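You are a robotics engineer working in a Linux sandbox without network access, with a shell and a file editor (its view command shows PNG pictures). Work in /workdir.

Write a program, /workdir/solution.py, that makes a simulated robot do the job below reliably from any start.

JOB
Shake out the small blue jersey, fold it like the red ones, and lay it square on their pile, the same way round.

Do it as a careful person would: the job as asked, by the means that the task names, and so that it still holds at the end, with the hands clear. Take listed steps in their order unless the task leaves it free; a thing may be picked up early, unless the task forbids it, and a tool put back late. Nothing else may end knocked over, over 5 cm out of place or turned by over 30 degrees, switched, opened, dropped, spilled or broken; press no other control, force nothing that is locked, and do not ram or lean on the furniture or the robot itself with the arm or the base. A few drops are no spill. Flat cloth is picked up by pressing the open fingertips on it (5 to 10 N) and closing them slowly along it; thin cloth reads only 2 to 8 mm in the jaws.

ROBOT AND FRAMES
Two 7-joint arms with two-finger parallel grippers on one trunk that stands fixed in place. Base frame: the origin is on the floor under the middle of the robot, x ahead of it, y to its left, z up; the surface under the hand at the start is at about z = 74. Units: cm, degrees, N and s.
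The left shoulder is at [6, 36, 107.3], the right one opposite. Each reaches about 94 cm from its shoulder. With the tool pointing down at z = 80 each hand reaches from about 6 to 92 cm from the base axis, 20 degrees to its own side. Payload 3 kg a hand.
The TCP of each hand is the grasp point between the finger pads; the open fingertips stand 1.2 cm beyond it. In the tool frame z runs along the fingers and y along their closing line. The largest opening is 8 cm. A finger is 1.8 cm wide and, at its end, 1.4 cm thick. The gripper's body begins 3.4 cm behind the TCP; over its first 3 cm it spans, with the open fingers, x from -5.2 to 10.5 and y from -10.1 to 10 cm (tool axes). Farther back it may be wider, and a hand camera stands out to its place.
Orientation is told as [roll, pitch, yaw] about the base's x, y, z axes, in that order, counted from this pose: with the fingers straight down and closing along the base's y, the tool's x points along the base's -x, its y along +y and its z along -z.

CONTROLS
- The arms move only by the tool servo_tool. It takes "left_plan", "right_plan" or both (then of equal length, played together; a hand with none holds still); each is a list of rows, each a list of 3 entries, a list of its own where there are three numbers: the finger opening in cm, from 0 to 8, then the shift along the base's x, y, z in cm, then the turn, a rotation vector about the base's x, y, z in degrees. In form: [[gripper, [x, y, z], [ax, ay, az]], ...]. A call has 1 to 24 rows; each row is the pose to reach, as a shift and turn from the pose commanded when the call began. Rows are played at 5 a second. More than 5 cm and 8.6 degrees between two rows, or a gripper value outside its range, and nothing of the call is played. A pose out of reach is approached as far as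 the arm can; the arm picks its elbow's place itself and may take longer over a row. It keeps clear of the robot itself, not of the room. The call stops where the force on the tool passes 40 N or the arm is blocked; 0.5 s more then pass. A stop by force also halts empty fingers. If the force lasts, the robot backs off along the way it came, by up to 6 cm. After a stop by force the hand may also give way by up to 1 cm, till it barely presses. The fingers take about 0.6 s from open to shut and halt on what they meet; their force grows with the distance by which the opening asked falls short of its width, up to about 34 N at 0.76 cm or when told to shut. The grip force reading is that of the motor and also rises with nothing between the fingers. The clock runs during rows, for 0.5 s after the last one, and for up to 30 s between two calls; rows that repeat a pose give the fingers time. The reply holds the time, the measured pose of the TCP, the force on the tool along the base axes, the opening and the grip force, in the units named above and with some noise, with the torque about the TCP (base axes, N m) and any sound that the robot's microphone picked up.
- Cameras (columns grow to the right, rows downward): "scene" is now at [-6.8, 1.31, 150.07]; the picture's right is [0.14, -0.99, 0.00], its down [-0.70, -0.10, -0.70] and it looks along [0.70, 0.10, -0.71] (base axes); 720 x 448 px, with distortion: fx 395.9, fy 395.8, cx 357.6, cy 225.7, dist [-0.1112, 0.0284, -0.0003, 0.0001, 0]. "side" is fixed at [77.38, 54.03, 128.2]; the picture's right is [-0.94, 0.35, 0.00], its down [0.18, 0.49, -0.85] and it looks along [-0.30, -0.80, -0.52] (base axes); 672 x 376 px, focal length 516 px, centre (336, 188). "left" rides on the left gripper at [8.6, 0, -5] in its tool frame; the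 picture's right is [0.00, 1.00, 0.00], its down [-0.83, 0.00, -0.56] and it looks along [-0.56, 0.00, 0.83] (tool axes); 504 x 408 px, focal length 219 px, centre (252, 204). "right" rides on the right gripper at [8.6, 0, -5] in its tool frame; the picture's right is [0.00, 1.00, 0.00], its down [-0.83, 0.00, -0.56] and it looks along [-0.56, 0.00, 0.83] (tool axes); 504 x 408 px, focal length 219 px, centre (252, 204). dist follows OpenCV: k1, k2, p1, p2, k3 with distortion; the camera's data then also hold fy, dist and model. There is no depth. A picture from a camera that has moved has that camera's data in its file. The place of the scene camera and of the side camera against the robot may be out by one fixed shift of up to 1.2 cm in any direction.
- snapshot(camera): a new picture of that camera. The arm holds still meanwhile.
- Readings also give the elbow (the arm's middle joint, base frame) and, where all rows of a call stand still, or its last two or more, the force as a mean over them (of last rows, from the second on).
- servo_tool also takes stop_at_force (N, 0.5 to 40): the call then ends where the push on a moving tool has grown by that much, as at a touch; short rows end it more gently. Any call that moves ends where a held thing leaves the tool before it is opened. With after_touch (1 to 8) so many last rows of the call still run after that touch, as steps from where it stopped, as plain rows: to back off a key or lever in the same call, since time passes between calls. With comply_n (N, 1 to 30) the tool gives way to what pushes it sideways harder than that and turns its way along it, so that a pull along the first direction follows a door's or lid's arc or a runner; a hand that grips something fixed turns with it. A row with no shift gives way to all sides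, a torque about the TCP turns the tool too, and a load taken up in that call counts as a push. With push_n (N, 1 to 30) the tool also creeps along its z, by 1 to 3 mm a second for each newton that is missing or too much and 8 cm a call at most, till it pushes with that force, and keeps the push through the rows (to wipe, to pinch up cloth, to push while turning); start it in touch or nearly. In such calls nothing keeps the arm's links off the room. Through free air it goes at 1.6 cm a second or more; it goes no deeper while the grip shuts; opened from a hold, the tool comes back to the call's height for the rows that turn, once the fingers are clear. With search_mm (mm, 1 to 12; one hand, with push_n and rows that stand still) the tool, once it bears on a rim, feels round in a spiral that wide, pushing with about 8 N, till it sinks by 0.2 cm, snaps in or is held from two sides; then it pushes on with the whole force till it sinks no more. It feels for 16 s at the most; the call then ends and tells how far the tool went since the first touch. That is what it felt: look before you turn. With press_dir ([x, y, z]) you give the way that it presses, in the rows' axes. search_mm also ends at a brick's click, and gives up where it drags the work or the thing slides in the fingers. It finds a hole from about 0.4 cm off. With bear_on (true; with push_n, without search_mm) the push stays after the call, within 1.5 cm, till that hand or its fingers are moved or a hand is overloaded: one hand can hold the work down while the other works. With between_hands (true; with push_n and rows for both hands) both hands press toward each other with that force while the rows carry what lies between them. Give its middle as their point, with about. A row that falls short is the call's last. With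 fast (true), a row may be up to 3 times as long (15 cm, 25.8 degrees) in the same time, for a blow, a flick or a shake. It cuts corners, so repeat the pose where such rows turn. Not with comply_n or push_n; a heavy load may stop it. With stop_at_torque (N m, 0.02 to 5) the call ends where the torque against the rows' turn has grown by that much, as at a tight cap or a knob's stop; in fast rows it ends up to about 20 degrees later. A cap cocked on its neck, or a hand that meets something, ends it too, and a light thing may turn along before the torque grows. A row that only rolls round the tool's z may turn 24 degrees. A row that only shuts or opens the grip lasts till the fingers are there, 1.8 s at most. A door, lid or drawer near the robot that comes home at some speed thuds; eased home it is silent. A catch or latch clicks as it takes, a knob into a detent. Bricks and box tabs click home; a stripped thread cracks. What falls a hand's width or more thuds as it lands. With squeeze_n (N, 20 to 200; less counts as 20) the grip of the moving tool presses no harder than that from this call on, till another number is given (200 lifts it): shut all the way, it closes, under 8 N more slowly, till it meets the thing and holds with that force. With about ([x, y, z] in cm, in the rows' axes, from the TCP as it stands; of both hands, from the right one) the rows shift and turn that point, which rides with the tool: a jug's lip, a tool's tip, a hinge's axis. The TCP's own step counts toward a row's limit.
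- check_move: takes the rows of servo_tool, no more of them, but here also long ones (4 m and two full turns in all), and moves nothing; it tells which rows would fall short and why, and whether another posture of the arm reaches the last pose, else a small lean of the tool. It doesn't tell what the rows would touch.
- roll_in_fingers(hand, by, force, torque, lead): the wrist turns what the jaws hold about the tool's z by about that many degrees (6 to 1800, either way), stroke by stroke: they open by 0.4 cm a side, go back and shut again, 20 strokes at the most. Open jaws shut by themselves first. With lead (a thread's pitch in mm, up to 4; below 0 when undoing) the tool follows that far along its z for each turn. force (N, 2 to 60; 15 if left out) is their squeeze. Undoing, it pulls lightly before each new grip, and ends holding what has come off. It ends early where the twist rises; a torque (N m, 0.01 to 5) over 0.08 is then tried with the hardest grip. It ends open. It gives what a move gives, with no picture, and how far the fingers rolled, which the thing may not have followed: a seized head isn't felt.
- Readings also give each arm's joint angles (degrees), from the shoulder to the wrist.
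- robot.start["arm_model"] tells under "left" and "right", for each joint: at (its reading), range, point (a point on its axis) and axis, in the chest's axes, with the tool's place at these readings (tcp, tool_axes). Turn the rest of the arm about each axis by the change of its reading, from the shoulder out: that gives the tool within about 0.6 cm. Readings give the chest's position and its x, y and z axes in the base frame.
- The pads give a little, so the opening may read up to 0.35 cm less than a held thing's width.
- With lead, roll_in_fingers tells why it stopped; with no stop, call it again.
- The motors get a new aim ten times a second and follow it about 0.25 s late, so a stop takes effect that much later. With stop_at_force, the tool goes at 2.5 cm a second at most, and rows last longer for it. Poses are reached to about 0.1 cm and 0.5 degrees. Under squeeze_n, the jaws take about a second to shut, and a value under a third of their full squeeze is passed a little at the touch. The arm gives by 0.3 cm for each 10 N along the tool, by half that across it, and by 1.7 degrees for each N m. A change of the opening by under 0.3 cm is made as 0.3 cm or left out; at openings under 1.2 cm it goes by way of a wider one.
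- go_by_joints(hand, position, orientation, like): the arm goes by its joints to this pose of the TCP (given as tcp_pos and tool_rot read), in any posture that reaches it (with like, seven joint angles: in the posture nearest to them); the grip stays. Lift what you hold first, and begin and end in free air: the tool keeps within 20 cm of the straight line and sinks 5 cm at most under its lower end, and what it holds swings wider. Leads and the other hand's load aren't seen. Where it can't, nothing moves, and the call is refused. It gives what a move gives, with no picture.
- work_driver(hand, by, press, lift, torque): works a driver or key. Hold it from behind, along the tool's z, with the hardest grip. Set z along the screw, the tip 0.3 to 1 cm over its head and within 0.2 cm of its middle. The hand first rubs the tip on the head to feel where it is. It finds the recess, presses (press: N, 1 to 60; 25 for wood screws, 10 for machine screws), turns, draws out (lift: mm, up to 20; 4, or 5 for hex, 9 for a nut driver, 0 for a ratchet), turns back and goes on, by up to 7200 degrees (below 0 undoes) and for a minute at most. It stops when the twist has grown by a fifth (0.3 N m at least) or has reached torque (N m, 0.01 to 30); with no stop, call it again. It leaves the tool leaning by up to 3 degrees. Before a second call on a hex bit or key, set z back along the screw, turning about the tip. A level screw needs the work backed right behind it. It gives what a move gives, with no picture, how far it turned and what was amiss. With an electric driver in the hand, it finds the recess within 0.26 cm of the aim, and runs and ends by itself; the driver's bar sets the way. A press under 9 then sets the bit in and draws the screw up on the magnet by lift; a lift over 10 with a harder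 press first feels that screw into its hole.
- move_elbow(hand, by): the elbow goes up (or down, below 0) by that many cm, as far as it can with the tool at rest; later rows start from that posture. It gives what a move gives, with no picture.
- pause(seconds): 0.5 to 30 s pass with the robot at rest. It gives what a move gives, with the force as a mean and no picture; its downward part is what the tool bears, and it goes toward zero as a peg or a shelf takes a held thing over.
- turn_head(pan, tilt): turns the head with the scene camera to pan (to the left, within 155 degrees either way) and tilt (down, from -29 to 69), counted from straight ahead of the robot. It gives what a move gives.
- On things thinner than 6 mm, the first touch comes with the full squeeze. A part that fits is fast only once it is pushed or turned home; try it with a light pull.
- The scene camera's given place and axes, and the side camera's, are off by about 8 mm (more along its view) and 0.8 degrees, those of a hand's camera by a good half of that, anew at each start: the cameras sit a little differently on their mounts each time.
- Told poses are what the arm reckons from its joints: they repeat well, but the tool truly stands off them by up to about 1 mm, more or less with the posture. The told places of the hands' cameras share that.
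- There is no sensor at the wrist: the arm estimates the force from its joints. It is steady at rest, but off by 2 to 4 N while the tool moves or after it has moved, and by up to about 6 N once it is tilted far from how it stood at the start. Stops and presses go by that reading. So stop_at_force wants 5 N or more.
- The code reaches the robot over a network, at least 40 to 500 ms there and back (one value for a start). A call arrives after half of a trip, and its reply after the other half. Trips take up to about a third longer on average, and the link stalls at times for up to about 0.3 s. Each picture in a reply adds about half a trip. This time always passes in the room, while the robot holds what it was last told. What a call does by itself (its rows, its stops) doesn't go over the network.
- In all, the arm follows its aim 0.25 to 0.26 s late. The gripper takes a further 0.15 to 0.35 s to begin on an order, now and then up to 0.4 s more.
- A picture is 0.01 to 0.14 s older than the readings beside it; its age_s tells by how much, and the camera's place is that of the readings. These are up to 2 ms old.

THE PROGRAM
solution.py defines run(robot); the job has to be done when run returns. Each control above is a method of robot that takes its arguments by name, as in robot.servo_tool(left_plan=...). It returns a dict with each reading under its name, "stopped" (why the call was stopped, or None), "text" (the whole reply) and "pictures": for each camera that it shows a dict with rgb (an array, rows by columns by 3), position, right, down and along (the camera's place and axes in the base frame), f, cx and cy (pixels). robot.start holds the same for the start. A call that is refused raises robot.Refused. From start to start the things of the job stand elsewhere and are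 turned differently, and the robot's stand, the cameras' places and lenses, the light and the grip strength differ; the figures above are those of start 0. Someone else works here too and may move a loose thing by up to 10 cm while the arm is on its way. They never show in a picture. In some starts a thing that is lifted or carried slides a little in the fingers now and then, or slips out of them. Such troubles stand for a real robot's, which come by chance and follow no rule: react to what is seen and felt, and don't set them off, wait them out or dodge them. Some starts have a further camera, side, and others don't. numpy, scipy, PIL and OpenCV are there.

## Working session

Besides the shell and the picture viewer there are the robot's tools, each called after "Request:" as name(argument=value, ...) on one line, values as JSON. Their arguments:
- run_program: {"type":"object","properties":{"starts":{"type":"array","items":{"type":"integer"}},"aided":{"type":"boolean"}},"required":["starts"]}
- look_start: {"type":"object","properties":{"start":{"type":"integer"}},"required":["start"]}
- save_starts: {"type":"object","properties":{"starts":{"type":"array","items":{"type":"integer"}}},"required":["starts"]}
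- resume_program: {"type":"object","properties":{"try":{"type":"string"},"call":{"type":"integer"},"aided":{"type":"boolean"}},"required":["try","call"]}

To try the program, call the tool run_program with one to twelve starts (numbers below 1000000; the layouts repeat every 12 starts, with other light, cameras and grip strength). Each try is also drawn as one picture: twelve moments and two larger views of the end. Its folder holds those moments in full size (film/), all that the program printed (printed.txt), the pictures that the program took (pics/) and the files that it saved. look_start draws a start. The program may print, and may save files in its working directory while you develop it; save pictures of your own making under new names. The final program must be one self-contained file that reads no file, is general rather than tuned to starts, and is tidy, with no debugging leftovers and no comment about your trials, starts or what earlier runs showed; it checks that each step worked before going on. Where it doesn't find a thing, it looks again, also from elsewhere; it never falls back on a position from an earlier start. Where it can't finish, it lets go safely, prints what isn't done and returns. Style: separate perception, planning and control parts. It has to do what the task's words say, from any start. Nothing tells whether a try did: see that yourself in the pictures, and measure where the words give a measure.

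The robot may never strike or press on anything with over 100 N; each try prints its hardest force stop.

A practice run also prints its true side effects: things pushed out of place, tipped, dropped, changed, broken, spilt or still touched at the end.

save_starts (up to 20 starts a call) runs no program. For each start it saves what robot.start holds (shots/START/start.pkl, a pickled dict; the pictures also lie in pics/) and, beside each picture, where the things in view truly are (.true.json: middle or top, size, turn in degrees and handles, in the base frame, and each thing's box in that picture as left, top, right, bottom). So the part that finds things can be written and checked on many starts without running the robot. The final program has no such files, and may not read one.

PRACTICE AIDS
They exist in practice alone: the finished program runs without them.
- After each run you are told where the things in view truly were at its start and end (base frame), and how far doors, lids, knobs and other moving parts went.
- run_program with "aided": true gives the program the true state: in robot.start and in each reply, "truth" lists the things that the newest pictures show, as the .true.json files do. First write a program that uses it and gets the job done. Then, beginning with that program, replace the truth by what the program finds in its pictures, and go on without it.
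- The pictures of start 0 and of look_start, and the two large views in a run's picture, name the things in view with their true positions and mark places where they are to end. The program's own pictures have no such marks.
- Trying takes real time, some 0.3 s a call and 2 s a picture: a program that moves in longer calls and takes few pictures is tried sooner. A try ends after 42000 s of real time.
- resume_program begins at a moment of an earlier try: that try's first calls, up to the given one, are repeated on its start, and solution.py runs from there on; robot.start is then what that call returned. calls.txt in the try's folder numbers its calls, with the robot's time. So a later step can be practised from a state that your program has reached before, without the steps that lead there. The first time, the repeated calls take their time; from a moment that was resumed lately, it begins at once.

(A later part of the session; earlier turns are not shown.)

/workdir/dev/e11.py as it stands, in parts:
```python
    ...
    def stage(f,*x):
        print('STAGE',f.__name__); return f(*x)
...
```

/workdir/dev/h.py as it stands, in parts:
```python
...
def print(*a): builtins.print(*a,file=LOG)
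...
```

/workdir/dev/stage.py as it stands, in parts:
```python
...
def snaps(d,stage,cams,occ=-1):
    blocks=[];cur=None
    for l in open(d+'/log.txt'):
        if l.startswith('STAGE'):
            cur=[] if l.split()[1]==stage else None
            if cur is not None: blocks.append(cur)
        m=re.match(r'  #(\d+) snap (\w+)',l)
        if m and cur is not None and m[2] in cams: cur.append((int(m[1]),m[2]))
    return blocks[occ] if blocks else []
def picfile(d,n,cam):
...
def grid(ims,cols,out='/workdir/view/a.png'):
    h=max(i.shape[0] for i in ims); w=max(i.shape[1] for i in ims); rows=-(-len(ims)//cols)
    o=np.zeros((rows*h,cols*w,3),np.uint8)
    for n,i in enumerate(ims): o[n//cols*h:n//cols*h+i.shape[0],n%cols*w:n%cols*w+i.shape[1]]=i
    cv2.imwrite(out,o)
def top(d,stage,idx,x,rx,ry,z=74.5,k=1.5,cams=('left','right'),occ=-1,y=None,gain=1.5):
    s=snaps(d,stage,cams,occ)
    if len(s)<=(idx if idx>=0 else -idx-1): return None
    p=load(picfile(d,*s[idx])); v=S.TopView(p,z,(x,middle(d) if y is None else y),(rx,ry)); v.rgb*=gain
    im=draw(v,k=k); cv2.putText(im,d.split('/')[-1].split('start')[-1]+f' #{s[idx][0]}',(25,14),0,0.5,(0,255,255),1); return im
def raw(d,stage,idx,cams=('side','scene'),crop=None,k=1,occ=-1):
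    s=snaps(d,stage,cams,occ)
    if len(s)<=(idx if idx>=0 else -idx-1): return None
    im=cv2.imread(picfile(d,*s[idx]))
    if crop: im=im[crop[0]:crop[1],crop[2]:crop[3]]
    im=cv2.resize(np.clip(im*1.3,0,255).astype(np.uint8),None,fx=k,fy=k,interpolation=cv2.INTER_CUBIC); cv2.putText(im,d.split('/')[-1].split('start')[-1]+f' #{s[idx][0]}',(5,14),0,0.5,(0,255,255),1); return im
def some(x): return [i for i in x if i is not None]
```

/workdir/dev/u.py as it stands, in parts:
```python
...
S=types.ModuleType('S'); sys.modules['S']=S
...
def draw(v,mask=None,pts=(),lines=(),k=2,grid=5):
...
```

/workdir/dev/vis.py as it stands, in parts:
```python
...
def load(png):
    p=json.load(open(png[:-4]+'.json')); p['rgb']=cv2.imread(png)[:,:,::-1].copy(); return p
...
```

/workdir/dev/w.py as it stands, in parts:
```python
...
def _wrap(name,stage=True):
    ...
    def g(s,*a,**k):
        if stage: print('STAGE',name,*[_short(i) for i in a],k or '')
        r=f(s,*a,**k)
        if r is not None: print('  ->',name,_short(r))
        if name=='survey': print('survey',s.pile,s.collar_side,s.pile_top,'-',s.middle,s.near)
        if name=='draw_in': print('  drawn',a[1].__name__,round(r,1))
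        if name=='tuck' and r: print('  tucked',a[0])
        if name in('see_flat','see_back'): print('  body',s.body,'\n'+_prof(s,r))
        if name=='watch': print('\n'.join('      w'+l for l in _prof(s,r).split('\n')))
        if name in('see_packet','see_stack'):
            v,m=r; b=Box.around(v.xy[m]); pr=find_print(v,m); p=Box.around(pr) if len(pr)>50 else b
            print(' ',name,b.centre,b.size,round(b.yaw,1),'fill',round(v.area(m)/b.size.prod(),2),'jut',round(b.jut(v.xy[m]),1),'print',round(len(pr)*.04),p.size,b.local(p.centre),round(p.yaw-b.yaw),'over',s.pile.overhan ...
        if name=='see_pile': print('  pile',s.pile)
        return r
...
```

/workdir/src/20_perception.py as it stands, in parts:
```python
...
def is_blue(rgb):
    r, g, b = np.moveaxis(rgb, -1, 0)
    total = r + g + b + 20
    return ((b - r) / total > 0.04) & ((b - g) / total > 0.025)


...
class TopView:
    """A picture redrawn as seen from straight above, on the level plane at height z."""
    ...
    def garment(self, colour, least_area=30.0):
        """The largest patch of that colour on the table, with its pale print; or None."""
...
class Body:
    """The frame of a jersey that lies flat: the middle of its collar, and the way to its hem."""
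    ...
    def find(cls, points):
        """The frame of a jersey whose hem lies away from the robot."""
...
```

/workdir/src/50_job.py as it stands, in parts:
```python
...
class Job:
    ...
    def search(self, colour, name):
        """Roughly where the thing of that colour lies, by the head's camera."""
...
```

```bash
cd /workdir; cat > /tmp/a.py <<'E'
exec(open('/workdir/dev/stage.py').read())
d='/workdir/runs/023_start54'
ims=[raw(d,'see_flat',0,cams=('scene',),occ=0),raw(d,'smooth',0),raw(d,'smooth',1),raw(d,'see_flat',0,cams=('scene',),occ=1)]
grid(some(ims),2)
E
python3 /tmp/a.py
```

```text
(no output)
```

View /workdir/view/a.png

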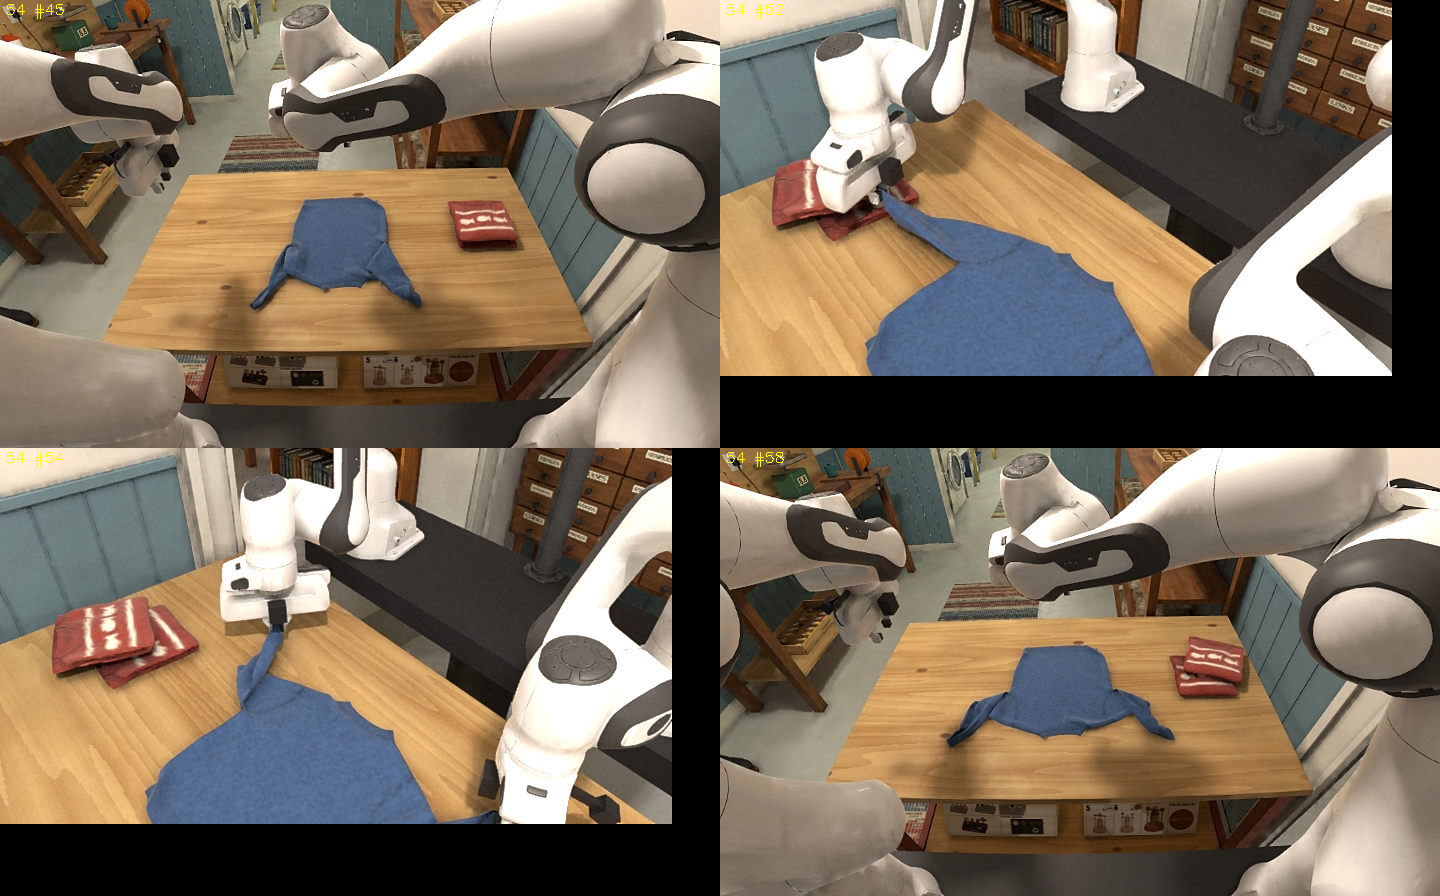

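```bash
cd /workdir; cat > /tmp/a.py <<'E'
exec(open('/workdir/dev/stage.py').read())
ims=[]
for k in range(48,60):
    d=f'/workdir/runs/023_start{k}'
    im=top(d,'see_back',0,64,22,14,z=74.7,k=1.85,gain=1.3)
    ims.append(im)
    t=open(d+'/log.txt').read()
    print(k,re.findall(r"drawn (\w+ [\d.]+)",t),re.findall(r"tucked (\w+)",t))
    b=t[t.rfind('STAGE see_back'):]; print(b[b.find('  L ['):].split('\n')[0],'\n'+b[b.find('  R ['):].split('\n')[0]) if 0 else None
    m=re.search(r"body Body.*\n(  L .*)\n(  R .*)",b); print(m[1]); print(m[2])
grid(some(ims),6)
E
python3 /tmp/a.py
```

```text
48 ['across 10.0', 'aslant 26.0', 'across 10.5', 'aslant 26.0'] ['right', 'left']
  L [7.7 7.5 7.1 7.5 7.7 8.1 8.5 8.6 8.6 8.6 8.6 8.4 8.  7.6 7.4 7.3]
  R [7.7 7.9 8.1 8.3 8.5 8.5 8.5 8.1 8.  8.  7.8 7.4 7.  6.6 6.6 6.2]
49 ['across 13.2', 'aslant 26.9', 'across 12.1', 'aslant 26.0'] ['right', 'left']
  L [8.7 8.9 8.8 8.9 8.9 8.8 8.7 8.9 9.  8.9 8.9 8.4 7.5 7.7 7.8 7.7]
  R [8.1 8.4 8.8 8.9 8.6 8.2 8.3 8.4 8.4 8.5 8.4 8.  7.5 7.2 6.8 6.5]
50 ['across 12.9', 'aslant 26.0', 'across 10.5', 'aslant 26.0'] ['right', 'left']
  L [7.3 7.1 7.3 7.7 7.9 8.3 8.7 8.7 8.7 8.7 8.7 8.5 8.5 8.5 8.3 8.3]
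  R [7.9 7.9 7.9 7.9 7.7 7.7 8.3 8.7 9.1 9.5 9.7 9.5 9.3 8.7 8.3 8.3]
51 ['across 13.8', 'aslant 26.0', 'across 10.0', 'aslant 26.0'] ['right', 'left']
  L [7.8 8.1 8.4 8.4 8.5 8.6 8.7 9.3 9.6 9.7 9.8 9.7 9.6 9.  8.8 8.7]
  R [7.3 7.4 7.3 7.1 7.4 7.5 7.5 7.6 7.7 7.8 7.6 7.3 6.8 6.8 6.7 6.2]
52 ['across 14.1', 'aslant 27.0', 'across 10.5', 'aslant 26.0'] ['right', 'left']
  L [9.3 9.1 8.8 8.4 8.1 8.2 8.9 9.3 9.2 9.  9.1 9.  8.7 8.5 8.2 7.9]
  R [8.5 8.9 9.4 9.5 8.5 7.8 7.5 8.  8.  8.1 8.1 7.8 7.5 6.8 6.4 6.1]
53 ['across 11.9', 'aslant 26.0', 'across 11.8', 'aslant 26.0'] ['right', 'left']
  L [8.7 8.4 8.2 7.9 8.  8.2 8.5 8.6 8.7 8.8 8.7 8.5 8.4 8.5 8.4 8.2]
  R [8.2 8.5 8.2 8.3 8.3 8.4 8.3 8.5 8.8 8.9 8.6 7.9 7.6 7.  6.5 6. ]
54 ['across 11.9', 'aslant 26.0', 'across 10.0', 'aslant 26.0'] ['right', 'left']
  L [8.  8.  8.  7.8 7.6 7.8 8.4 8.6 8.6 8.6 8.6 8.  8.  8.  7.8 7.6]
  R [7.2 7.4 7.4 7.2 7.4 7.8 7.8 8.  8.  8.  7.8 7.6 7.2 6.6 6.6 6.2]
55 ['across 11.7', 'aslant 26.9', 'across 14.7', 'aslant 26.0'] ['right', 'left']
  L [8.7 9.  8.8 8.4 8.3 8.3 8.8 8.8 8.8 8.5 7.9 7.8 7.6 7.7 7.5 6.9]
  R [7.9 8.2 8.6 8.6 8.7 8.9 9.1 9.  9.8 9.7 9.9 9.6 9.4 9.4 9.1 8.9]
56 ['across 10.0', 'aslant 26.0', 'across 10.0', 'aslant 29.0'] ['right', 'left']
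  L [8.5 8.5 8.7 8.3 7.9 7.9 8.1 8.1 8.1 8.3 8.3 8.3 8.1 7.9 7.9 7.5]
  R [6.7 6.5 6.7 6.7 6.9 7.1 7.5 7.5 8.1 8.5 8.3 7.7 7.7 7.5 7.3 7.3]
57 ['across 13.4', 'aslant 26.0', 'across 10.0', 'aslant 26.0'] ['right', 'left']
  L [6.5 6.9 7.4 7.8 8.1 8.5 8.8 9.2 9.2 9.1 8.9 8.6 8.6 8.7 8.5 8.4]
  R [6.1 6.3 6.6 6.6 6.7 6.3 6.8 6.6 7.5 8.5 8.6 8.4 7.6 7.5 7.4 5.2]
58 ['across 10.0', 'aslant 26.0', 'across 10.0', 'aslant 26.0'] ['right', 'left']
  L [6.6 7.  6.6 6.4 6.8 7.4 7.6 8.2 8.4 8.6 8.  7.8 7.7 8.1 7.7 6.1]
  R [7.4 7.6 7.6 7.2 7.  7.2 8.  8.2 8.2 8.  7.6 7.2 6.8 7.5 7.5 0. ]
59 ['across 12.1', 'aslant 26.0', 'across 10.0', 'aslant 26.0'] ['right', 'left']
  L [7.9 8.9 8.5 8.6 8.6 8.2 8.4 8.3 8.3 8.5 8.3 8.2 8.  8.  7.9 7.7]
  R [6.5 6.3 6.3 6.6 6.8 7.2 7.4 7.7 7.7 7.7 7.6 7.4 7.2 6.8 7.3 6.7]
```

View /workdir/view/a.png

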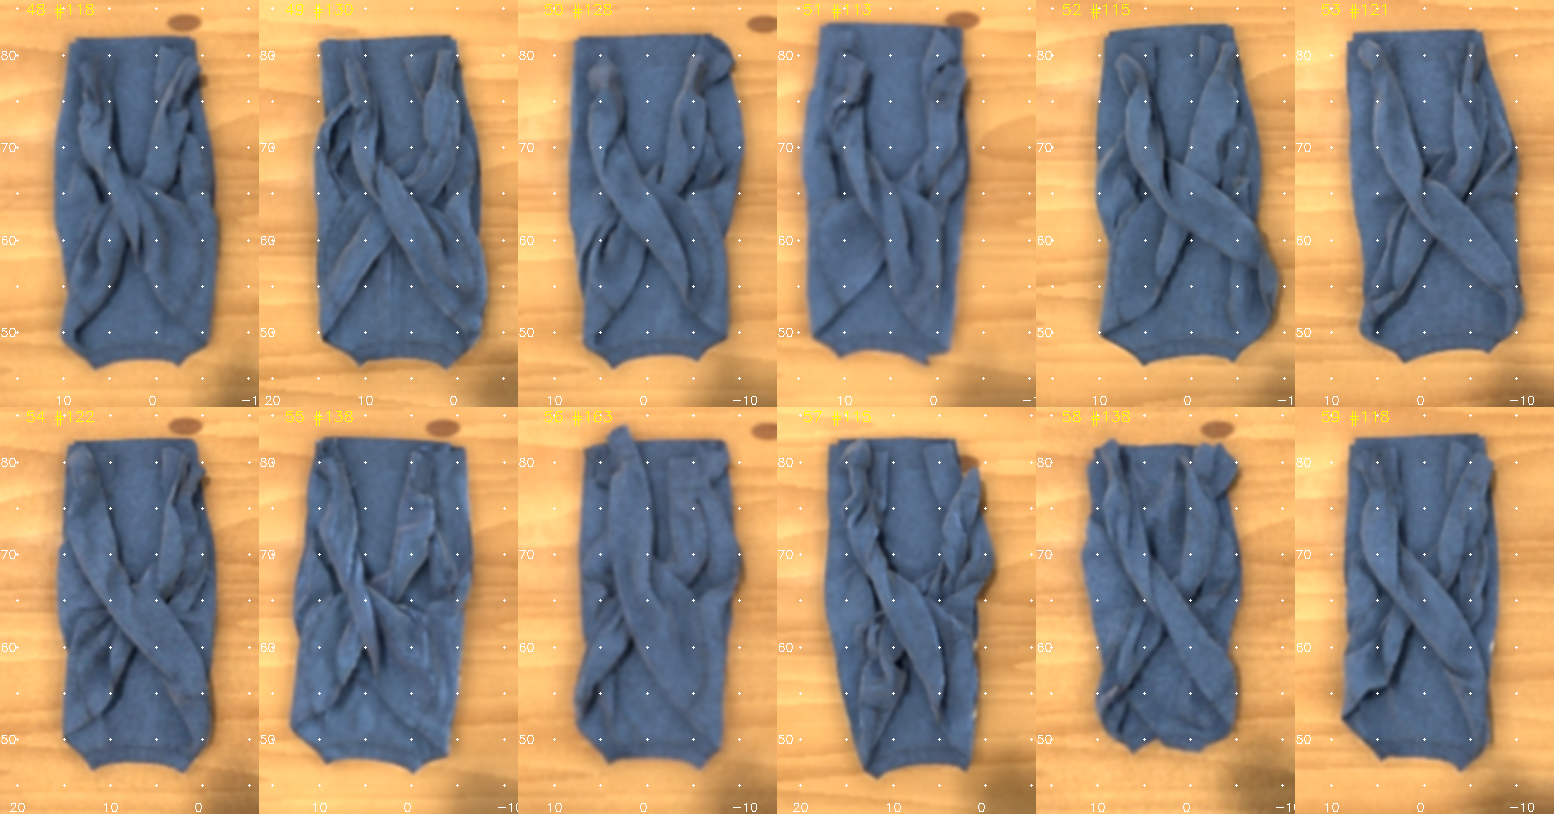

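```bash
cd /workdir; cat > /tmp/a.py <<'E'
exec(open('/workdir/dev/stage.py').read())
ims=[]
ks=(48,49,50,54,55,56,58,59)
for grp in (ks[:4],ks[4:]):
  for occ in (-2,-1):
    for k in grp:
        d=f'/workdir/runs/023_start{k}'
        ims.append(top(d,'see_flat',0,62,24,34,k=1.15,occ=occ,gain=1.3))
grid(some(ims),4)
# first-pull edges
for k in range(48,60):
    t=open(f'/workdir/runs/023_start{k}/log.txt').read()
    out=[]
    for blk in t.split('STAGE fold_sleeve ')[1:]:
        hand=blk.split()[0]; blk=blk.split('STAGE')[0]; cur=[]
        for l in blk.split('\n'):
            m=re.match(r" +w  (L|R) \[(.*)\]",l)
            if m and m[1]==hand[0].upper():
                a=np.array(m[2].split(),float); cur.append(f"{np.median(a[5:9]):.1f}/{np.median(a[1:4]):.1f}")
            m=re.match(r"  drawn (.*)",l)
            if m: cur.append('['+m[1]+']')
        out.append(hand[0]+' '+' '.join(cur))
    print(k,*out,sep='\n    ')
E
python3 /tmp/a.py
```

```text
48
    l 8.4/9.9 [across 10.0] 8.3/7.5 [aslant 26.0]
    r 8.7/10.1 8.5/9.5 [across 10.5] 7.6/7.5 [aslant 26.0]
49
    l 9.9/10.9 8.6/9.6 8.4/9.4 [across 13.2] 8.6/9.0 8.4/8.4 [aslant 26.9]
    r 9.1/11.4 8.8/10.6 8.6/10.0 [across 12.1] 8.4/8.6 [aslant 26.0]
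50
    l 8.8/10.0 8.8/10.0 8.8/9.6 8.8/9.0 [across 12.9] 8.8/7.6 [aslant 26.0]
    r 8.5/10.0 8.3/9.6 [across 10.5] 7.7/7.0 [aslant 26.0]
51
    l 9.9/10.8 9.1/9.5 8.4/9.1 [across 13.8] 8.4/8.3 [aslant 26.0]
    r 7.9/11.1 [across 10.0] 7.3/7.1 [aslant 26.0]
52
    l 9.9/11.5 9.1/10.3 8.4/9.7 [across 14.1] 8.6/9.1 8.3/8.5 [aslant 27.0]
    r 9.1/11.0 8.8/10.4 [across 10.5] 7.7/8.2 [aslant 26.0]
53
    l 8.9/11.3 8.7/10.9 8.7/10.7 8.7/10.4 [across 11.9] 8.6/8.1 [aslant 26.0]
    r 8.8/10.7 8.6/10.5 8.6/10.1 8.5/9.5 [across 11.8] 7.7/8.1 [aslant 26.0]
54
    l 9.0/10.0 8.6/9.6 8.4/9.2 [across 11.9] 8.1/7.8 [aslant 26.0]
    r 7.9/10.6 [across 10.0] 7.5/7.0 [aslant 26.0]
55
    l 9.2/11.5 8.7/10.7 8.6/10.5 [across 11.7] 8.5/9.1 8.5/8.5 [aslant 26.9]
    r 10.2/10.3 8.9/8.4 8.8/8.3 8.4/7.9 [across 14.7] 8.5/8.1 [aslant 26.0]
56
    l 5.4/7.5 [across 10.0] 4.7/4.9 [aslant 26.0]
    r 0.0/8.7 [across 10.0] 0.8/11.9 0.0/9.3 [aslant 29.0]
57
    l 9.4/9.3 8.7/8.1 8.7/7.5 8.8/7.5 [across 13.4] 8.7/7.5 [aslant 26.0]
    r 7.3/9.0 [across 10.0] 6.0/5.5 [aslant 26.0]
58
    l 8.1/9.1 [across 10.0] 7.5/6.3 [aslant 26.0]
    r 8.2/9.3 [across 10.0] 7.8/7.3 [aslant 26.0]
59
    l 9.6/11.1 8.2/9.9 [across 12.1] 7.7/8.1 [aslant 26.0]
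    r 8.1/10.1 [across 10.0] 7.2/6.1 [aslant 26.0]
```

View /workdir/view/a.png

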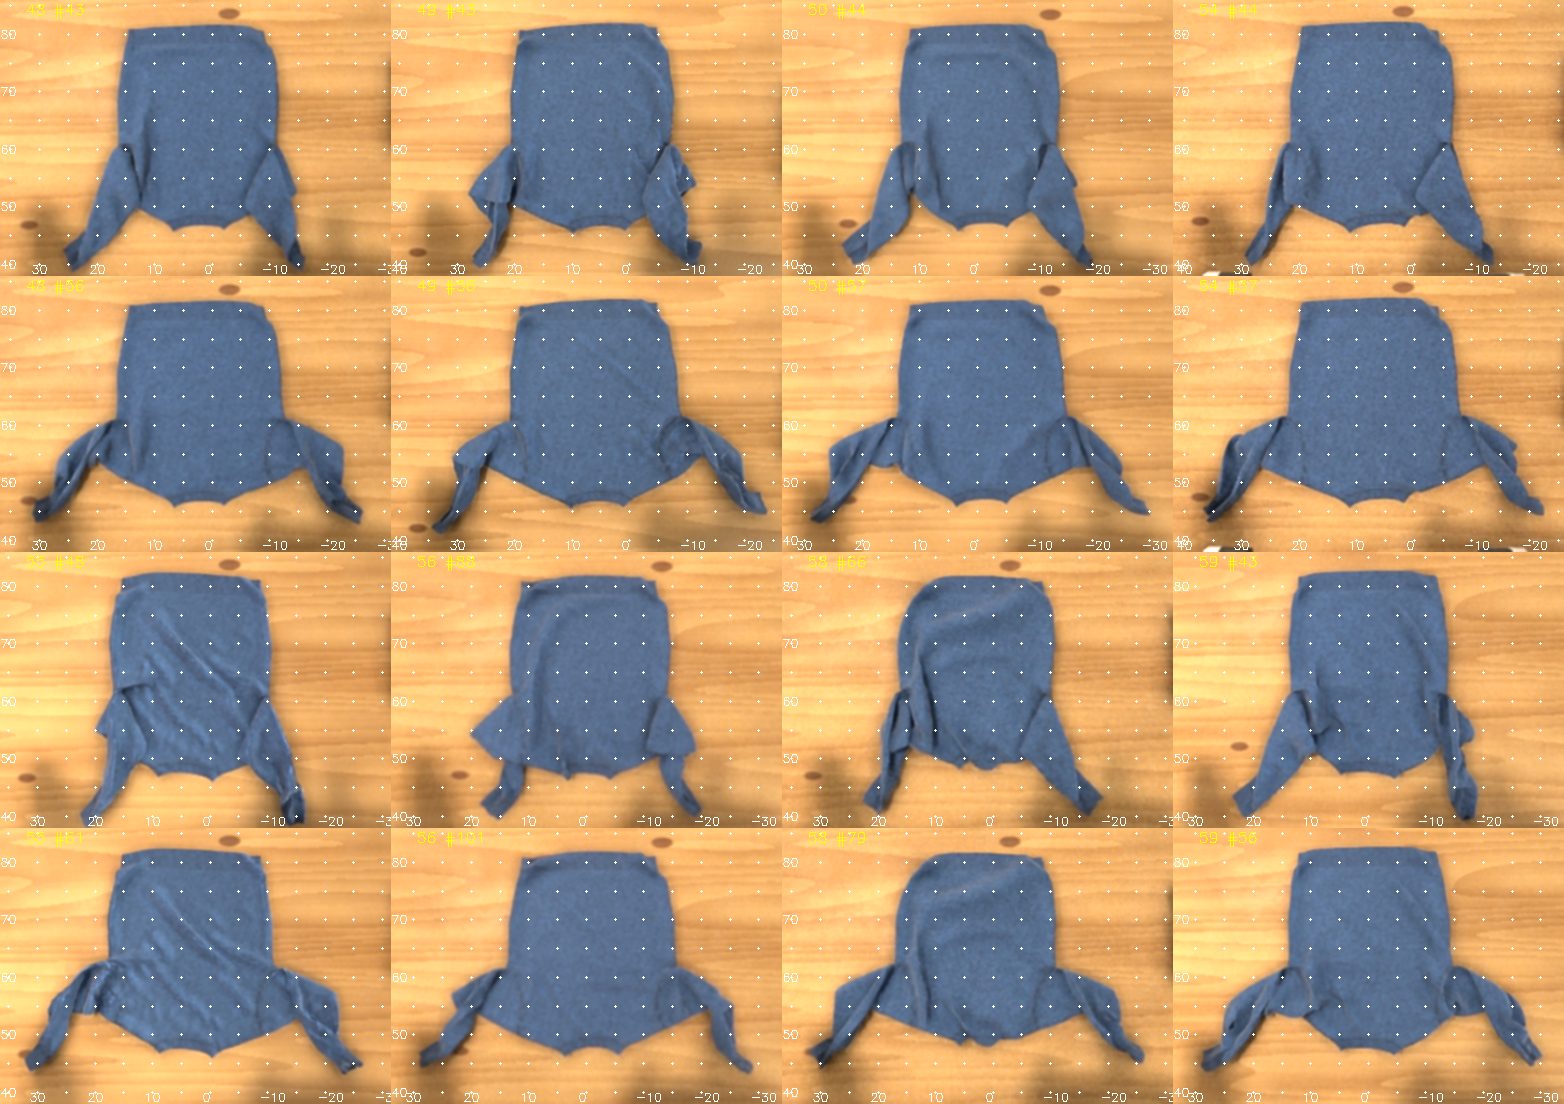

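```bash
cd /workdir; cat > /tmp/a.py <<'E'
exec(open('/workdir/dev/stage.py').read())
d='/workdir/runs/023_start56'
ims=[]
for st,occ in (('see_flat',-1),('fold_sleeve',-2),('fold_sleeve',-1)):
    for n,c in snaps(d,st,('scene',),occ)[:3]:
        p=load(picfile(d,n,c)); v=S.TopView(p,75,(62,0)); m=v.garment(S.is_blue)
        im=draw(v,m,k=1.6)[120:-120,200:-200]; ims.append(im)
        print(n,np.median(v.rgb[S.is_blue(v.rgb)],axis=0), v.rgb[200,250], v.rgb[230,230])
im=cv2.imread(picfile(d,n,c)); ims.append(im[:400,160:560])
grid(ims,4)
E
python3 /tmp/a.py
```

```text
102 [54.1 63.7 78.8] [56.  65.5 81.7] [57.6 67.8 84. ]
132 [46.1 55.3 68.7] [42.2 53.2 68.2] [55.  65.  80.3]
135 [44.1 52.7 65.7] [43.6 51.7 64.8] [54.4 64.2 80.3]
152 [28.2 33.5 41.4] [121.5 109.5  98.2] [160.6 146.  131.5]
155 [27.  32.3 40.2] [110.9  93.4  79.5] [189.7 171.1 153.5]
158 [26.2 31.1 38.9] [132.6 115.8  99. ] [200.5 182.3 164.8]
```

View /workdir/view/a.png

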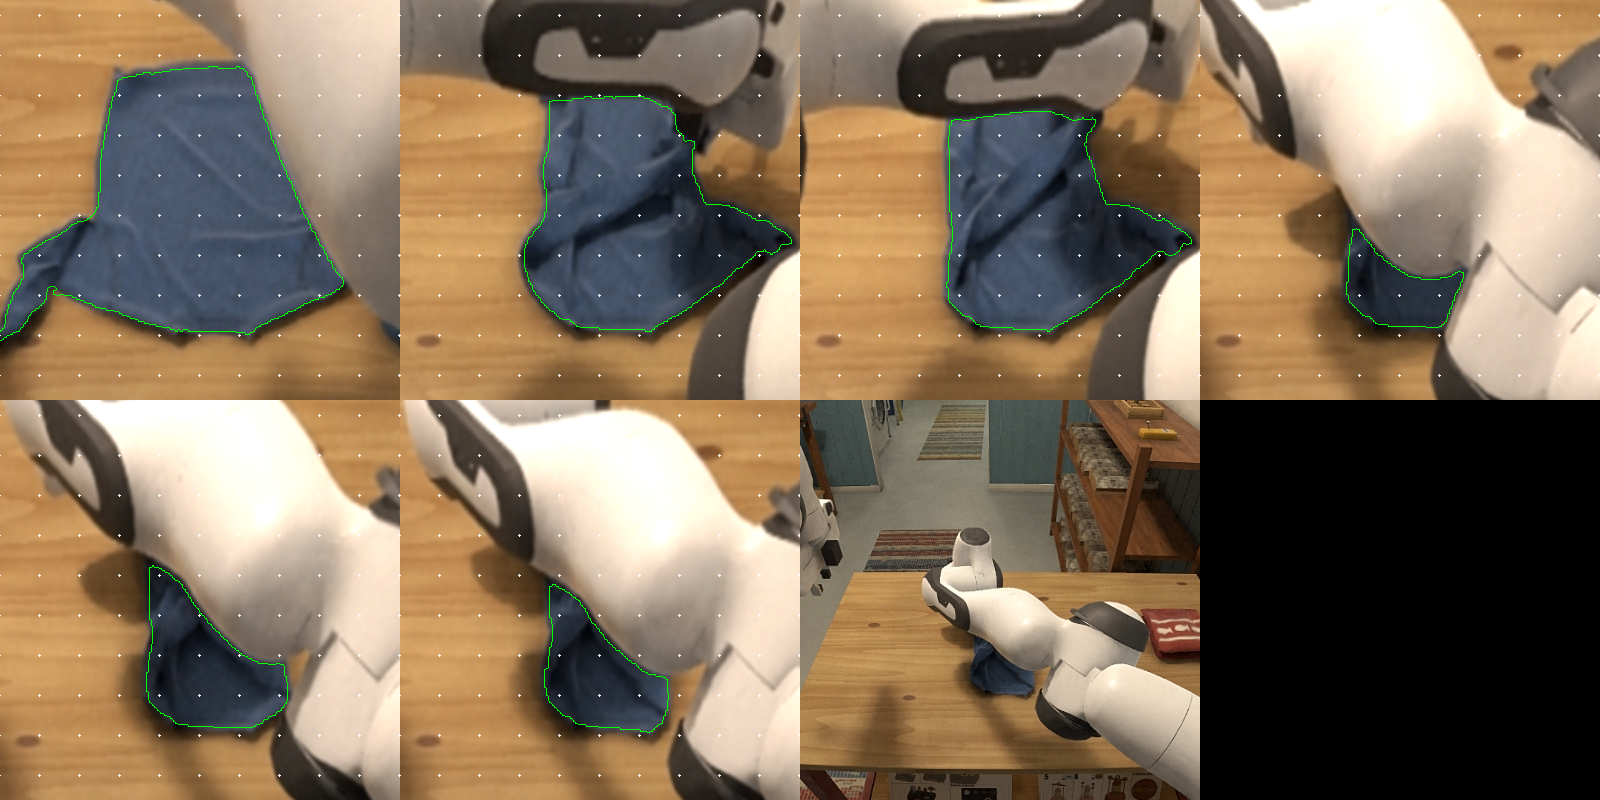

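```bash
cd /workdir; cat > /tmp/a.py <<'E'
import re,glob,numpy as np
for d in sorted(glob.glob('/workdir/keep/0[12][139]/*')):
    t=open(d+'/log.txt').read().split('\n'); st='';o={'L':[],'R':[]}
    for l in t:
        if l.startswith('STAGE'): st=l.split()[1]
        for m in re.finditer(r"([LR]) \[([^\]]*)\] \[([^\]]*)\] F\[[^\]]*\] w\S+ g\S+ J\[([^\]]*)\] E\[([^\]]*)\]",l):
            o[m[1]].append((l.split()[0],st,np.array(m[2].split(),float),np.array(m[4].split(),float),np.array(m[5].split(),float)))
    s=d[-6:]
    for h in 'LR':
        if not o[h]: continue
        J=np.array([x[3] for x in o[h]]); E=np.array([x[4] for x in o[h]])
        s+=f" | {h} j1 {J[:,0].min():.0f}..{J[:,0].max():.0f} j3 {J[:,2].min():.0f}..{J[:,2].max():.0f} Ey {E[:,1].min():.0f}..{E[:,1].max():.0f} Ez {E[:,2].min():.0f}"
    print(s)
E
python3 /tmp/a.py; awk '/STAGE take_cuffs/{p=1} /STAGE see_flat/{exit} p' keep/023/56/log.txt | grep -v jersey | sed -E 's/F\[[^]]*\] //g; s/ r=[0-9]+//; s/ +/ /g' | cut -c1-250 | head -64
```

```text
019/24 | L j1 -117..42 j3 -14..137 Ey 8..54 Ez 108 | R j1 -137..56 j3 -27..145 Ey -51..-5 Ez 106
019/25 | L j1 -120..34 j3 -9..115 Ey 19..54 Ez 109 | R j1 -116..56 j3 -22..144 Ey -39..-4 Ez 108
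019/26 | L j1 -56..46 j3 -22..74 Ey 14..40 Ez 108 | R j1 -58..159 j3 -126..72 Ey -48..-6 Ez 109
019/27 | L j1 -37..46 j3 -26..54 Ey 19..40 Ez 110 | R j1 -128..55 j3 -20..141 Ey -44..-5 Ez 108
019/28 | L j1 -117..31 j3 -17..116 Ey 21..55 Ez 110 | R j1 -42..100 j3 -57..61 Ey -39..-6 Ez 109
019/29 | L j1 -42..44 j3 -23..64 Ey 16..39 Ez 108 | R j1 -124..50 j3 -22..139 Ey -51..-13 Ez 109
019/30 | L j1 -114..37 j3 -18..112 Ey 18..58 Ez 111 | R j1 -54..89 j3 -50..78 Ey -38..-7 Ez 108
019/31 | L j1 -56..28 j3 -5..76 Ey 22..44 Ez 110 | R j1 -122..60 j3 -31..143 Ey -39..-11 Ez 109
019/32 | L j1 -112..42 j3 -17..115 Ey 15..56 Ez 108 | R j1 -20..103 j3 -54..34 Ey -40..-6 Ez 109
019/33 | L j1 -44..36 j3 -10..53 Ey 18..44 Ez 110 | R j1 -34..75 j3 -40..54 Ey -42..-8 Ez 107
019/34 | L j1 -118..41 j3 -16..146 Ey 16..42 Ez 108 | R j1 8..77 j3 -47..20 Ey -42..-14 Ez 110
019/35 | L j1 -43..33 j3 -4..70 Ey 19..41 Ez 108 | R j1 -10..56 j3 -30..27 Ey -39..-10 Ez 108
021/36 | L j1 -116..38 j3 -21..115 Ey 18..56 Ez 109 | R j1 -28..98 j3 -54..48 Ey -39..-6 Ez 109
021/37 | L j1 -42..36 j3 -18..61 Ey 19..40 Ez 111 | R j1 -41..57 j3 -27..62 Ey -40..-10 Ez 107
021/38 | L j1 -117..47 j3 -25..119 Ey 14..53 Ez 108 | R j1 -29..164 j3 -124..42 Ey -40..-4 Ez 109
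021/39 | L j1 -116..43 j3 -19..115 Ey 16..55 Ez 109 | R j1 -26..111 j3 -62..47 Ey -40..-5 Ez 109
021/40 | L j1 -48..37 j3 -9..77 Ey 17..41 Ez 108 | R j1 -38..76 j3 -33..52 Ey -38..-8 Ez 109
021/41 | L j1 -48..45 j3 -23..42 Ey 15..40 Ez 108 | R j1 -70..55 j3 -40..63 Ey -46..-18 Ez 109
021/42 | L j1 -45..38 j3 -18..49 Ey 18..43 Ez 109 | R j1 -9..59 j3 -27..32 Ey -37..-10 Ez 107
021/43 | L j1 -116..37 j3 -3..116 Ey 16..55 Ez 108 | R j1 -17..65 j3 -34..29 Ey -39..-9 Ez 109
021/44 | L j1 -116..42 j3 -14..118 Ey 15..53 Ez 108 | R j1 -19..163 j3 -111..30 Ey -41..-4 Ez 109
021/45 | L j1 5..42 j3 -32..3 Ey 18..40 Ez 124 | R j1 6..60 j3 -26..22 Ey -38..-10 Ez 116
021/46 | L j1 -116..43 j3 -19..115 Ey 16..57 Ez 107 | R j1 9..63 j3 -37..13 Ey -40..-9 Ez 108
021/47 | L j1 -114..39 j3 -6..116 Ey 16..55 Ez 108 | R j1 -16..88 j3 -44..29 Ey -40..-8 Ez 109
023/48 | L j1 -52..42 j3 -19..72 Ey 15..43 Ez 108 | R j1 -40..164 j3 -125..58 Ey -49..-5 Ez 109
023/49 | L j1 -111..37 j3 -17..111 Ey 19..61 Ez 108 | R j1 -22..96 j3 -54..40 Ey -46..-6 Ez 108
023/50 | L j1 -114..39 j3 -4..116 Ey 15..55 Ez 107 | R j1 -21..154 j3 -125..31 Ey -49..-6 Ez 109
023/51 | L j1 -120..39 j3 -16..118 Ey 17..53 Ez 108 | R j1 -28..116 j3 -68..50 Ey -44..-5 Ez 108
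023/52 | L j1 -50..44 j3 -19..75 Ey 15..41 Ez 108 | R j1 -28..93 j3 -43..45 Ey -39..-7 Ez 109
023/53 | L j1 -40..35 j3 -4..68 Ey 18..40 Ez 108 | R j1 -30..81 j3 -39..42 Ey -40..-9 Ez 109
023/54 | L j1 -50..38 j3 -20..46 Ey 18..46 Ez 109 | R j1 -9..57 j3 -28..22 Ey -37..-15 Ez 108
023/55 | L j1 -56..37 j3 -6..74 Ey 16..47 Ez 108 | R j1 -127..61 j3 -33..144 Ey -40..-12 Ez 108
023/56 | L j1 -110..39 j3 -18..117 Ey 18..64 Ez 102 | R j1 12..159 j3 -127..4 Ey -55..-6 Ez 105
023/57 | L j1 -118..30 j3 -13..113 Ey 21..56 Ez 111 | R j1 -1..85 j3 -46..26 Ey -42..-7 Ez 108
023/58 | L j1 -113..35 j3 -13..114 Ey 20..57 Ez 107 | R j1 -34..87 j3 -40..53 Ey -39..-8 Ez 108
023/59 | L j1 -43..38 j3 -8..66 Ey 16..41 Ez 108 | R j1 -125..50 j3 -24..135 Ey -49..-11 Ez 108
STAGE take_cuffs {'face_up': False}
 #12 t=16.6 n=6 L [ 52. 36. 106.] [ 0. 0. -90.] w8.0 g0.0 J[ 8. -14. -7. 136. -2. 58. -88.] E[ 6. 37. 140.] R [ 52.1 -30.1 106. ] [ 0. 0. 90.] w8.0 g0.0 J[ 19. -14. -11. 135. -3. 58. -80.] E[ 7. -37. 140.] 
 #13 snap scene
 #14 t=19.4 n=6 L [ 52. 36. 106.] [ -0. 0. -90.] w8.0 g0.0 J[ 8. -14. -7. 136. -2. 59. -88.] E[ 6. 37. 140.] R [62. -8.5 92.4] [ 0. 20. -180.] w8.0 g0.1 J[ 33. 18. -7. 124. -19. 21. -137.] E[ 21. -27. 135.] 
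 #15 snap right
 #16 t=21.2 n=2 L [ 52. 36. 106.] [ 0. 0. -90.] w8.0 g0.1 J[ 8. -14. -7. 136. -2. 58. -88.] E[ 6. 37. 140.] 
 #17 t=24.3 n=11 R [65.1 -4.8 85.5] [ 0. -0. -16.] w3.47 g0.2 J[ 56. 41. -32. 98. 28. 48. 27.] E[ 24. -17. 126.] 
 #18 t=25.5 n=2 R [65. -4.6 78.2] [ 0. -0. -16.] w3.47 g0.0 J[ 52. 49. -27. 97. 31. 42. 26.] E[ 26. -16. 123.] 
 #19 t=27.7 n=6 R [65.1 -4.6 76. ] [ 0. -0. -16.] w3.47 g0.0 J[ 51. 51. -26. 95. 31. 40. 25.] E[ 27. -15. 121.] stopped in row 6 (right hand): the force on the tool changed by as much as was asked; the commanded pose now lies on the row's line, as fa
 #20 t=33.8 n=2 R [65.1 -4.6 75.9] [ 0. -0. -15.] w0.86 g8.2 J[ 51. 51. -26. 96. 31. 40. 25.] E[ 27. -15. 121.] 
 -> take_an_end right
 #21 t=39.5 n=24 R [ 52. -8.1 132.8] [-6. -6. 90.] w0.66 g2.8 J[ 60. -7. -27. 90. -2. 88. -56.] E[ 11. -35. 140.] 
 #22 t=41.4 n=5 R [ 52. -28. 127.9] [ 0. -0. 90.] w0.66 g3.2 J[ 51. -19. -33. 105. -10. 92. -72.] E[ 7. -42. 139.] 
 #23 t=43.4 n=6 L [ 47.6 -0. 100.4] [ -0. 20. 180.] w8.0 g0.0 J[ 30. -0. 13. 134. -24. 34. -119.] E[ 12. 30. 139.] 
 #24 snap left
 #25 t=46.0 n=6 L [ 52. 44. 106.] [ 0. -0. -90.] w8.0 g0.1 J[ 3. -14. -13. 135. -3. 58. -97.] E[ 7. 38. 140.] 
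 #26 t=50.9 n=20 R [ 52. -28.1 114. ] [ 0. -0. 90.] w0.66 g3.3 J[ 50. -21. -35. 126. -12. 72. -70.] E[ 6. -43. 139.] 
 #27 t=53.6 n=6 L [ 47.7 0. 100.3] [ -0. 20. -180.] w8.0 g0.1 J[ 29. 0. 13. 134. -25. 34. -118.] E[ 12. 30. 139.] 
 #28 snap left
 -> trail [End(tip=array([52.3, -8.6]), inward=array([-0.1, -1. ])), False]
 #29 t=57.0 n=6 L [ 52.2 -11.1 84. ] [ 0. -0. -94.] w3.55 g0.0 J[ 38. 37. 9. 102. -8. 42. -44.] E[ 25. 20. 128.] 
 #30 t=58.2 n=2 L [ 52.2 -11.1 76.8] [ 0. 0. -94.] w3.55 g0.2 J[ 39. 45. 7. 99. -9. 36. -42.] E[ 27. 18. 124.] 
 #31 t=59.6 n=3 L [ 52.2 -11.1 76.3] [ 0. 0. -94.] w3.55 g0.3 J[ 39. 46. 7. 99. -9. 36. -42.] E[ 28. 18. 123.] stopped in row 3 (left hand): the force on the tool changed by as much as was asked; the commanded pose now lies on the row's line, as far 
 #32 t=65.7 n=2 L [ 52.2 -11.2 76.2] [ -0. 0. -94.] w0.55 g4.1 J[ 38. 46. 8. 99. -9. 36. -42.] E[ 28. 18. 123.] 
 #33 t=68.1 n=6 R [ 52. -28.1 92. ] [-0. 0. 90.] w3.98 g0.0 J[ 50. 1. -40. 143. 0. 36. -80.] E[ 14. -34. 139.] 
 #34 t=69.5 n=3 R [ 51.9 -36. 106. ] [ 0. -0. 90.] w3.98 g0.1 J[ 45. -20. -42. 136. -15. 60. -78.] E[ 6. -43. 139.] 
 #35 t=75.9 n=24 L [ 52. 35.9 128.8] [ 0. -0. -90.] w0.35 g27.2 J[ 14. -17. -12. 105. -3. 92. -87.] E[ 5. 38. 140.] 
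 #36 t=77.7 n=1 L [ 52.1 40.1 128. ] [ 0. -0. -90.] w0.35 g27.3 J[ 12. -17. -14. 105. -4. 91. -91.] E[ 5. 38. 140.] 
 #37 t=79.9 n=7 R [ 47.5 12. 100.3] [ 0. 20. -180.] w7.96 g0.0 J[ 72. 15. -22. 115. -16. 40. -117.] E[ 13. -22. 136.] 
 #38 snap right
 -> trail [End(tip=array([50.4, 27.3]), inward=array([0.2, 1. ])), True]
 #39 t=82.8 n=7 R [51.1 29.7 84. ] [ 0. -4. 77.] w3.47 g0.0 J[ 66. 64. -20. 54. 22. 61. -30.] E[ 22. -8. 114.] 
 #40 t=84.1 n=2 R [50.9 29.8 76.8] [-0. -4. 77.] w3.47 g0.2 J[ 65. 72. -18. 51. 22. 56. -30.] E[ 22. -8. 110.] 
 #41 t=85.8 n=3 R [50.9 29.8 75.6] [-0. -4. 77.] w3.47 g0.1 J[ 64. 74. -17. 50. 21. 55. -29.] E[ 22. -8. 109.] stopped in row 3 (right hand): the force on the tool changed by as much as was asked; the commanded pose now lies on the row's line, as far
 #42 t=91.8 n=2 R [50.9 29.8 75.6] [-0. -4. 78.] w0.55 g2.4 J[ 64. 73. -17. 50. 21. 55. -30.] E[ 22. -8. 109.] 
STAGE shake_out 
 #43 t=96.3 n=18 L [ 58. 32.7 120. ] [ 0. -0. -90.] w0.35 g27.1 J[ 15. -8. -11. 108. -1. 79. -85.] E[ 10. 36. 140.] R [ 57.9 -32.9 119.9] [ 0. -0. 90.] w0.39 g27.2 J[ 50. -10. -42. 108. -7. 80. -81.] E[ 10. -39. 140.] 
 #44 t=99.6 n=12 L [ 58. 32.9 120. ] [ 0. -0. -90.] w0.35 g27.2 J[ 14. -8. -10. 108. -1. 79. -86.] E[ 10. 36. 140.] R [ 58. -33. 120.] [-0. 0. 90.] w0.39 g27.0 J[ 51. -11. -44. 108. -8. 80. -80.] E[ 10. -40. 139.] 
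 #45 t=103.8 n=16 L [38.1 33.2 77.5] [ 0. 0. -90.] w0.35 g27.3 J[ 8. 12. -1. 167. 8. 1. -91.] E[ 20. 34. 136.] R [ 38.2 -32.9 77.4] [-0. -0. 90.] w0.39 g27.0 J[ 35. 14. -16. 163. 53. 5. -124.] E[ 20. -29. 136.] 
 #46 t=106.8 n=3 L [38. 33.3 84.4] [ 0. 0. -90.] w4.06 g0.0 J[ 15. -7. -12. 170. -6. 17. -81.] E[ 11. 36. 140.] R [ 38.1 -33. 84.4] [-0. 0. 90.] w3.98 g0.1 J[ 55. -10. -58. 169. -28. 18. -65.] E[ 11. -41. 139.] 
STAGE lay_flat 
 #47 t=108.8 n=6 L [ 52. 36. 106.] [ -0. -0. -90.] w4.06 g0.1 J[ 14. -15. -14. 136. -4. 58. -87.] E[ 6. 38. 140.] R [ 47.5 -0. 110.4] [ 0. 20. -180.] w8.0 g0.1 J[ 84. -10. -39. 126. -27. 50. -119.] E[ 11. -36. 140.] 
 #48 snap right
Setback: the hem does not lie straight.
STAGE clear_up 
 #49 t=111.0 n=2 L [ 52. 36. 106.] [ 0. -0. -90.] w4.06 g0.1 J[ 14. -15. -14. 136. -4. 58. -87.] E[ 6. 38. 140.] R [ 47.6 -0. 110.3] [ 0. 20. 180.] w3.98 g0.1 J[ 84. -10. -39. 126. -27. 50. -119.] E[ 11. -36. 140.] 
 #50 t=113.2 n=6 L [ 52.1 36. 106. ] [ -0. 0. -90.] w4.06 g0.0 J[ 14. -14. -14. 136. -4. 58. -87.] E[ 6. 38. 140.] R [ 52. -30.1 106. ] [ 0. 0. 90.] w3.98 g0.1 J[ 60. -21. -50. 135. -18. 61. -68.] E[ 8. -45. 139.] 
 #51 t=115.2 n=6 L [ 52. 36. 106.] [ -0. 0. -90.] w4.06 g0.1 J[ 14. -15. -14. 136. -4. 58. -87.] E[ 6. 38. 140.] R [ 61.1 -50.8 100.3] [ -0. 20. -180.] w8.0 g0.1 J[ 79. -33. -93. 130. -48. 36. -164.] E[ 11. -55. 134.] 
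 #52 snap right
 -> see_pile ['<view>', '<(400, 500)>']
 pile Box(centre=array([ 67.5, -50.8]), size=array([17.8, 17.6]), yaw=0.0)
 #53 t=117.8 n=6 L [ 52. 36.1 106. ] [ -0. -0. -90.] w4.06 g0.0 J[ 14. -15. -14. 136. -4. 58. -87.] E[ 6. 38. 140.] R [ 52. -30. 106.1] [ 0. 0. 90.] w8.0 g0.1 J[ 59. -21. -49. 135. -18. 61. -68.] E[ 8. -44. 139.] 
STAGE take_cuffs {'face_up': False}
 #54 t=119.0 n=2 L [ 52.1 36. 106. ] [ 0. 0. -90.] w4.06 g0.0 J[ 14. -15. -14. 136. -4. 58. -87.] E[ 6. 38. 140.] R [ 52. -30.1 106. ] [ 0. 0. 90.] w8.0 g0.3 J[ 59. -21. -49. 135. -18. 61. -68.] E[ 8. -44. 139.] 
 #55 snap scene
 #56 t=121.7 n=6 L [ 52. 36. 106.] [ -0. 0. -90.] w4.06 g0.0 J[ 14. -15. -14. 136. -4. 58. -87.] E[ 6. 38. 140.] R [43.5 -9.3 92.3] [ 0. 20. -180.] w8.0 g0.2 J[ 77. -5. -44. 152. -44. 20. -107.] E[ 12. -34. 139.] 
 #57 snap right
 #58 t=123.9 n=3 L [ 52. 36. 106.] [ -0. -0. -90.] w4.06 g0.1 J[ 14. -15. -14. 136. -4. 58. -87.] E[ 6. 38. 140.] R [ 43.7 -9.7 104.4] [ -0. 20. 180.] w8.0 g0.0 J[ 77. -25. -39. 147. -42. 44. -112.] E[ 9. -44. 139.] 
 #59 snap right
 #60 t=125.8 n=2 L [ 52. 36.1 106. ] [ -0. 0. -90.] w4.06 g0.0 J[ 14. -15. -14. 136. -4. 58. -87.] E[ 6. 38. 140.] 
 #61 t=128.2 n=8 R [ 36.2 -33.8 85.5] [ 0. -0. 44.] w3.47 g0.1 J[ 38. -15. -43. 172. -29. 21. -20.] E[ 8. -42. 139.] 
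 #62 t=130.1 n=2 R [ 36.3 -33.9 78.2] [ 0. -0. 44.] w3.47 g0.1 J[ 37. 11. -19. 166. 53. 5. -78.] E[ 19. -30. 137.] 
 #63 t=132.4 n=6 R [ 36.3 -33.8 75.5] [ 0. -0. 44.] w3.47 g0.0 J[ 27. 19. -6. 160. 75. 2. -98.] E[ 23. -29. 134.] stopped in row 6 (right hand): the force on the tool changed by as much as was asked; the commanded pose now lies on the row's line, as 
 #64 t=138.5 n=2 R [ 36.3 -33.8 75.4] [ 0. -0. 44.] w0.62 g3.1 J[ 26. 19. -6. 160. 76. 2. -99.] E[ 23. -29. 134.] 
```

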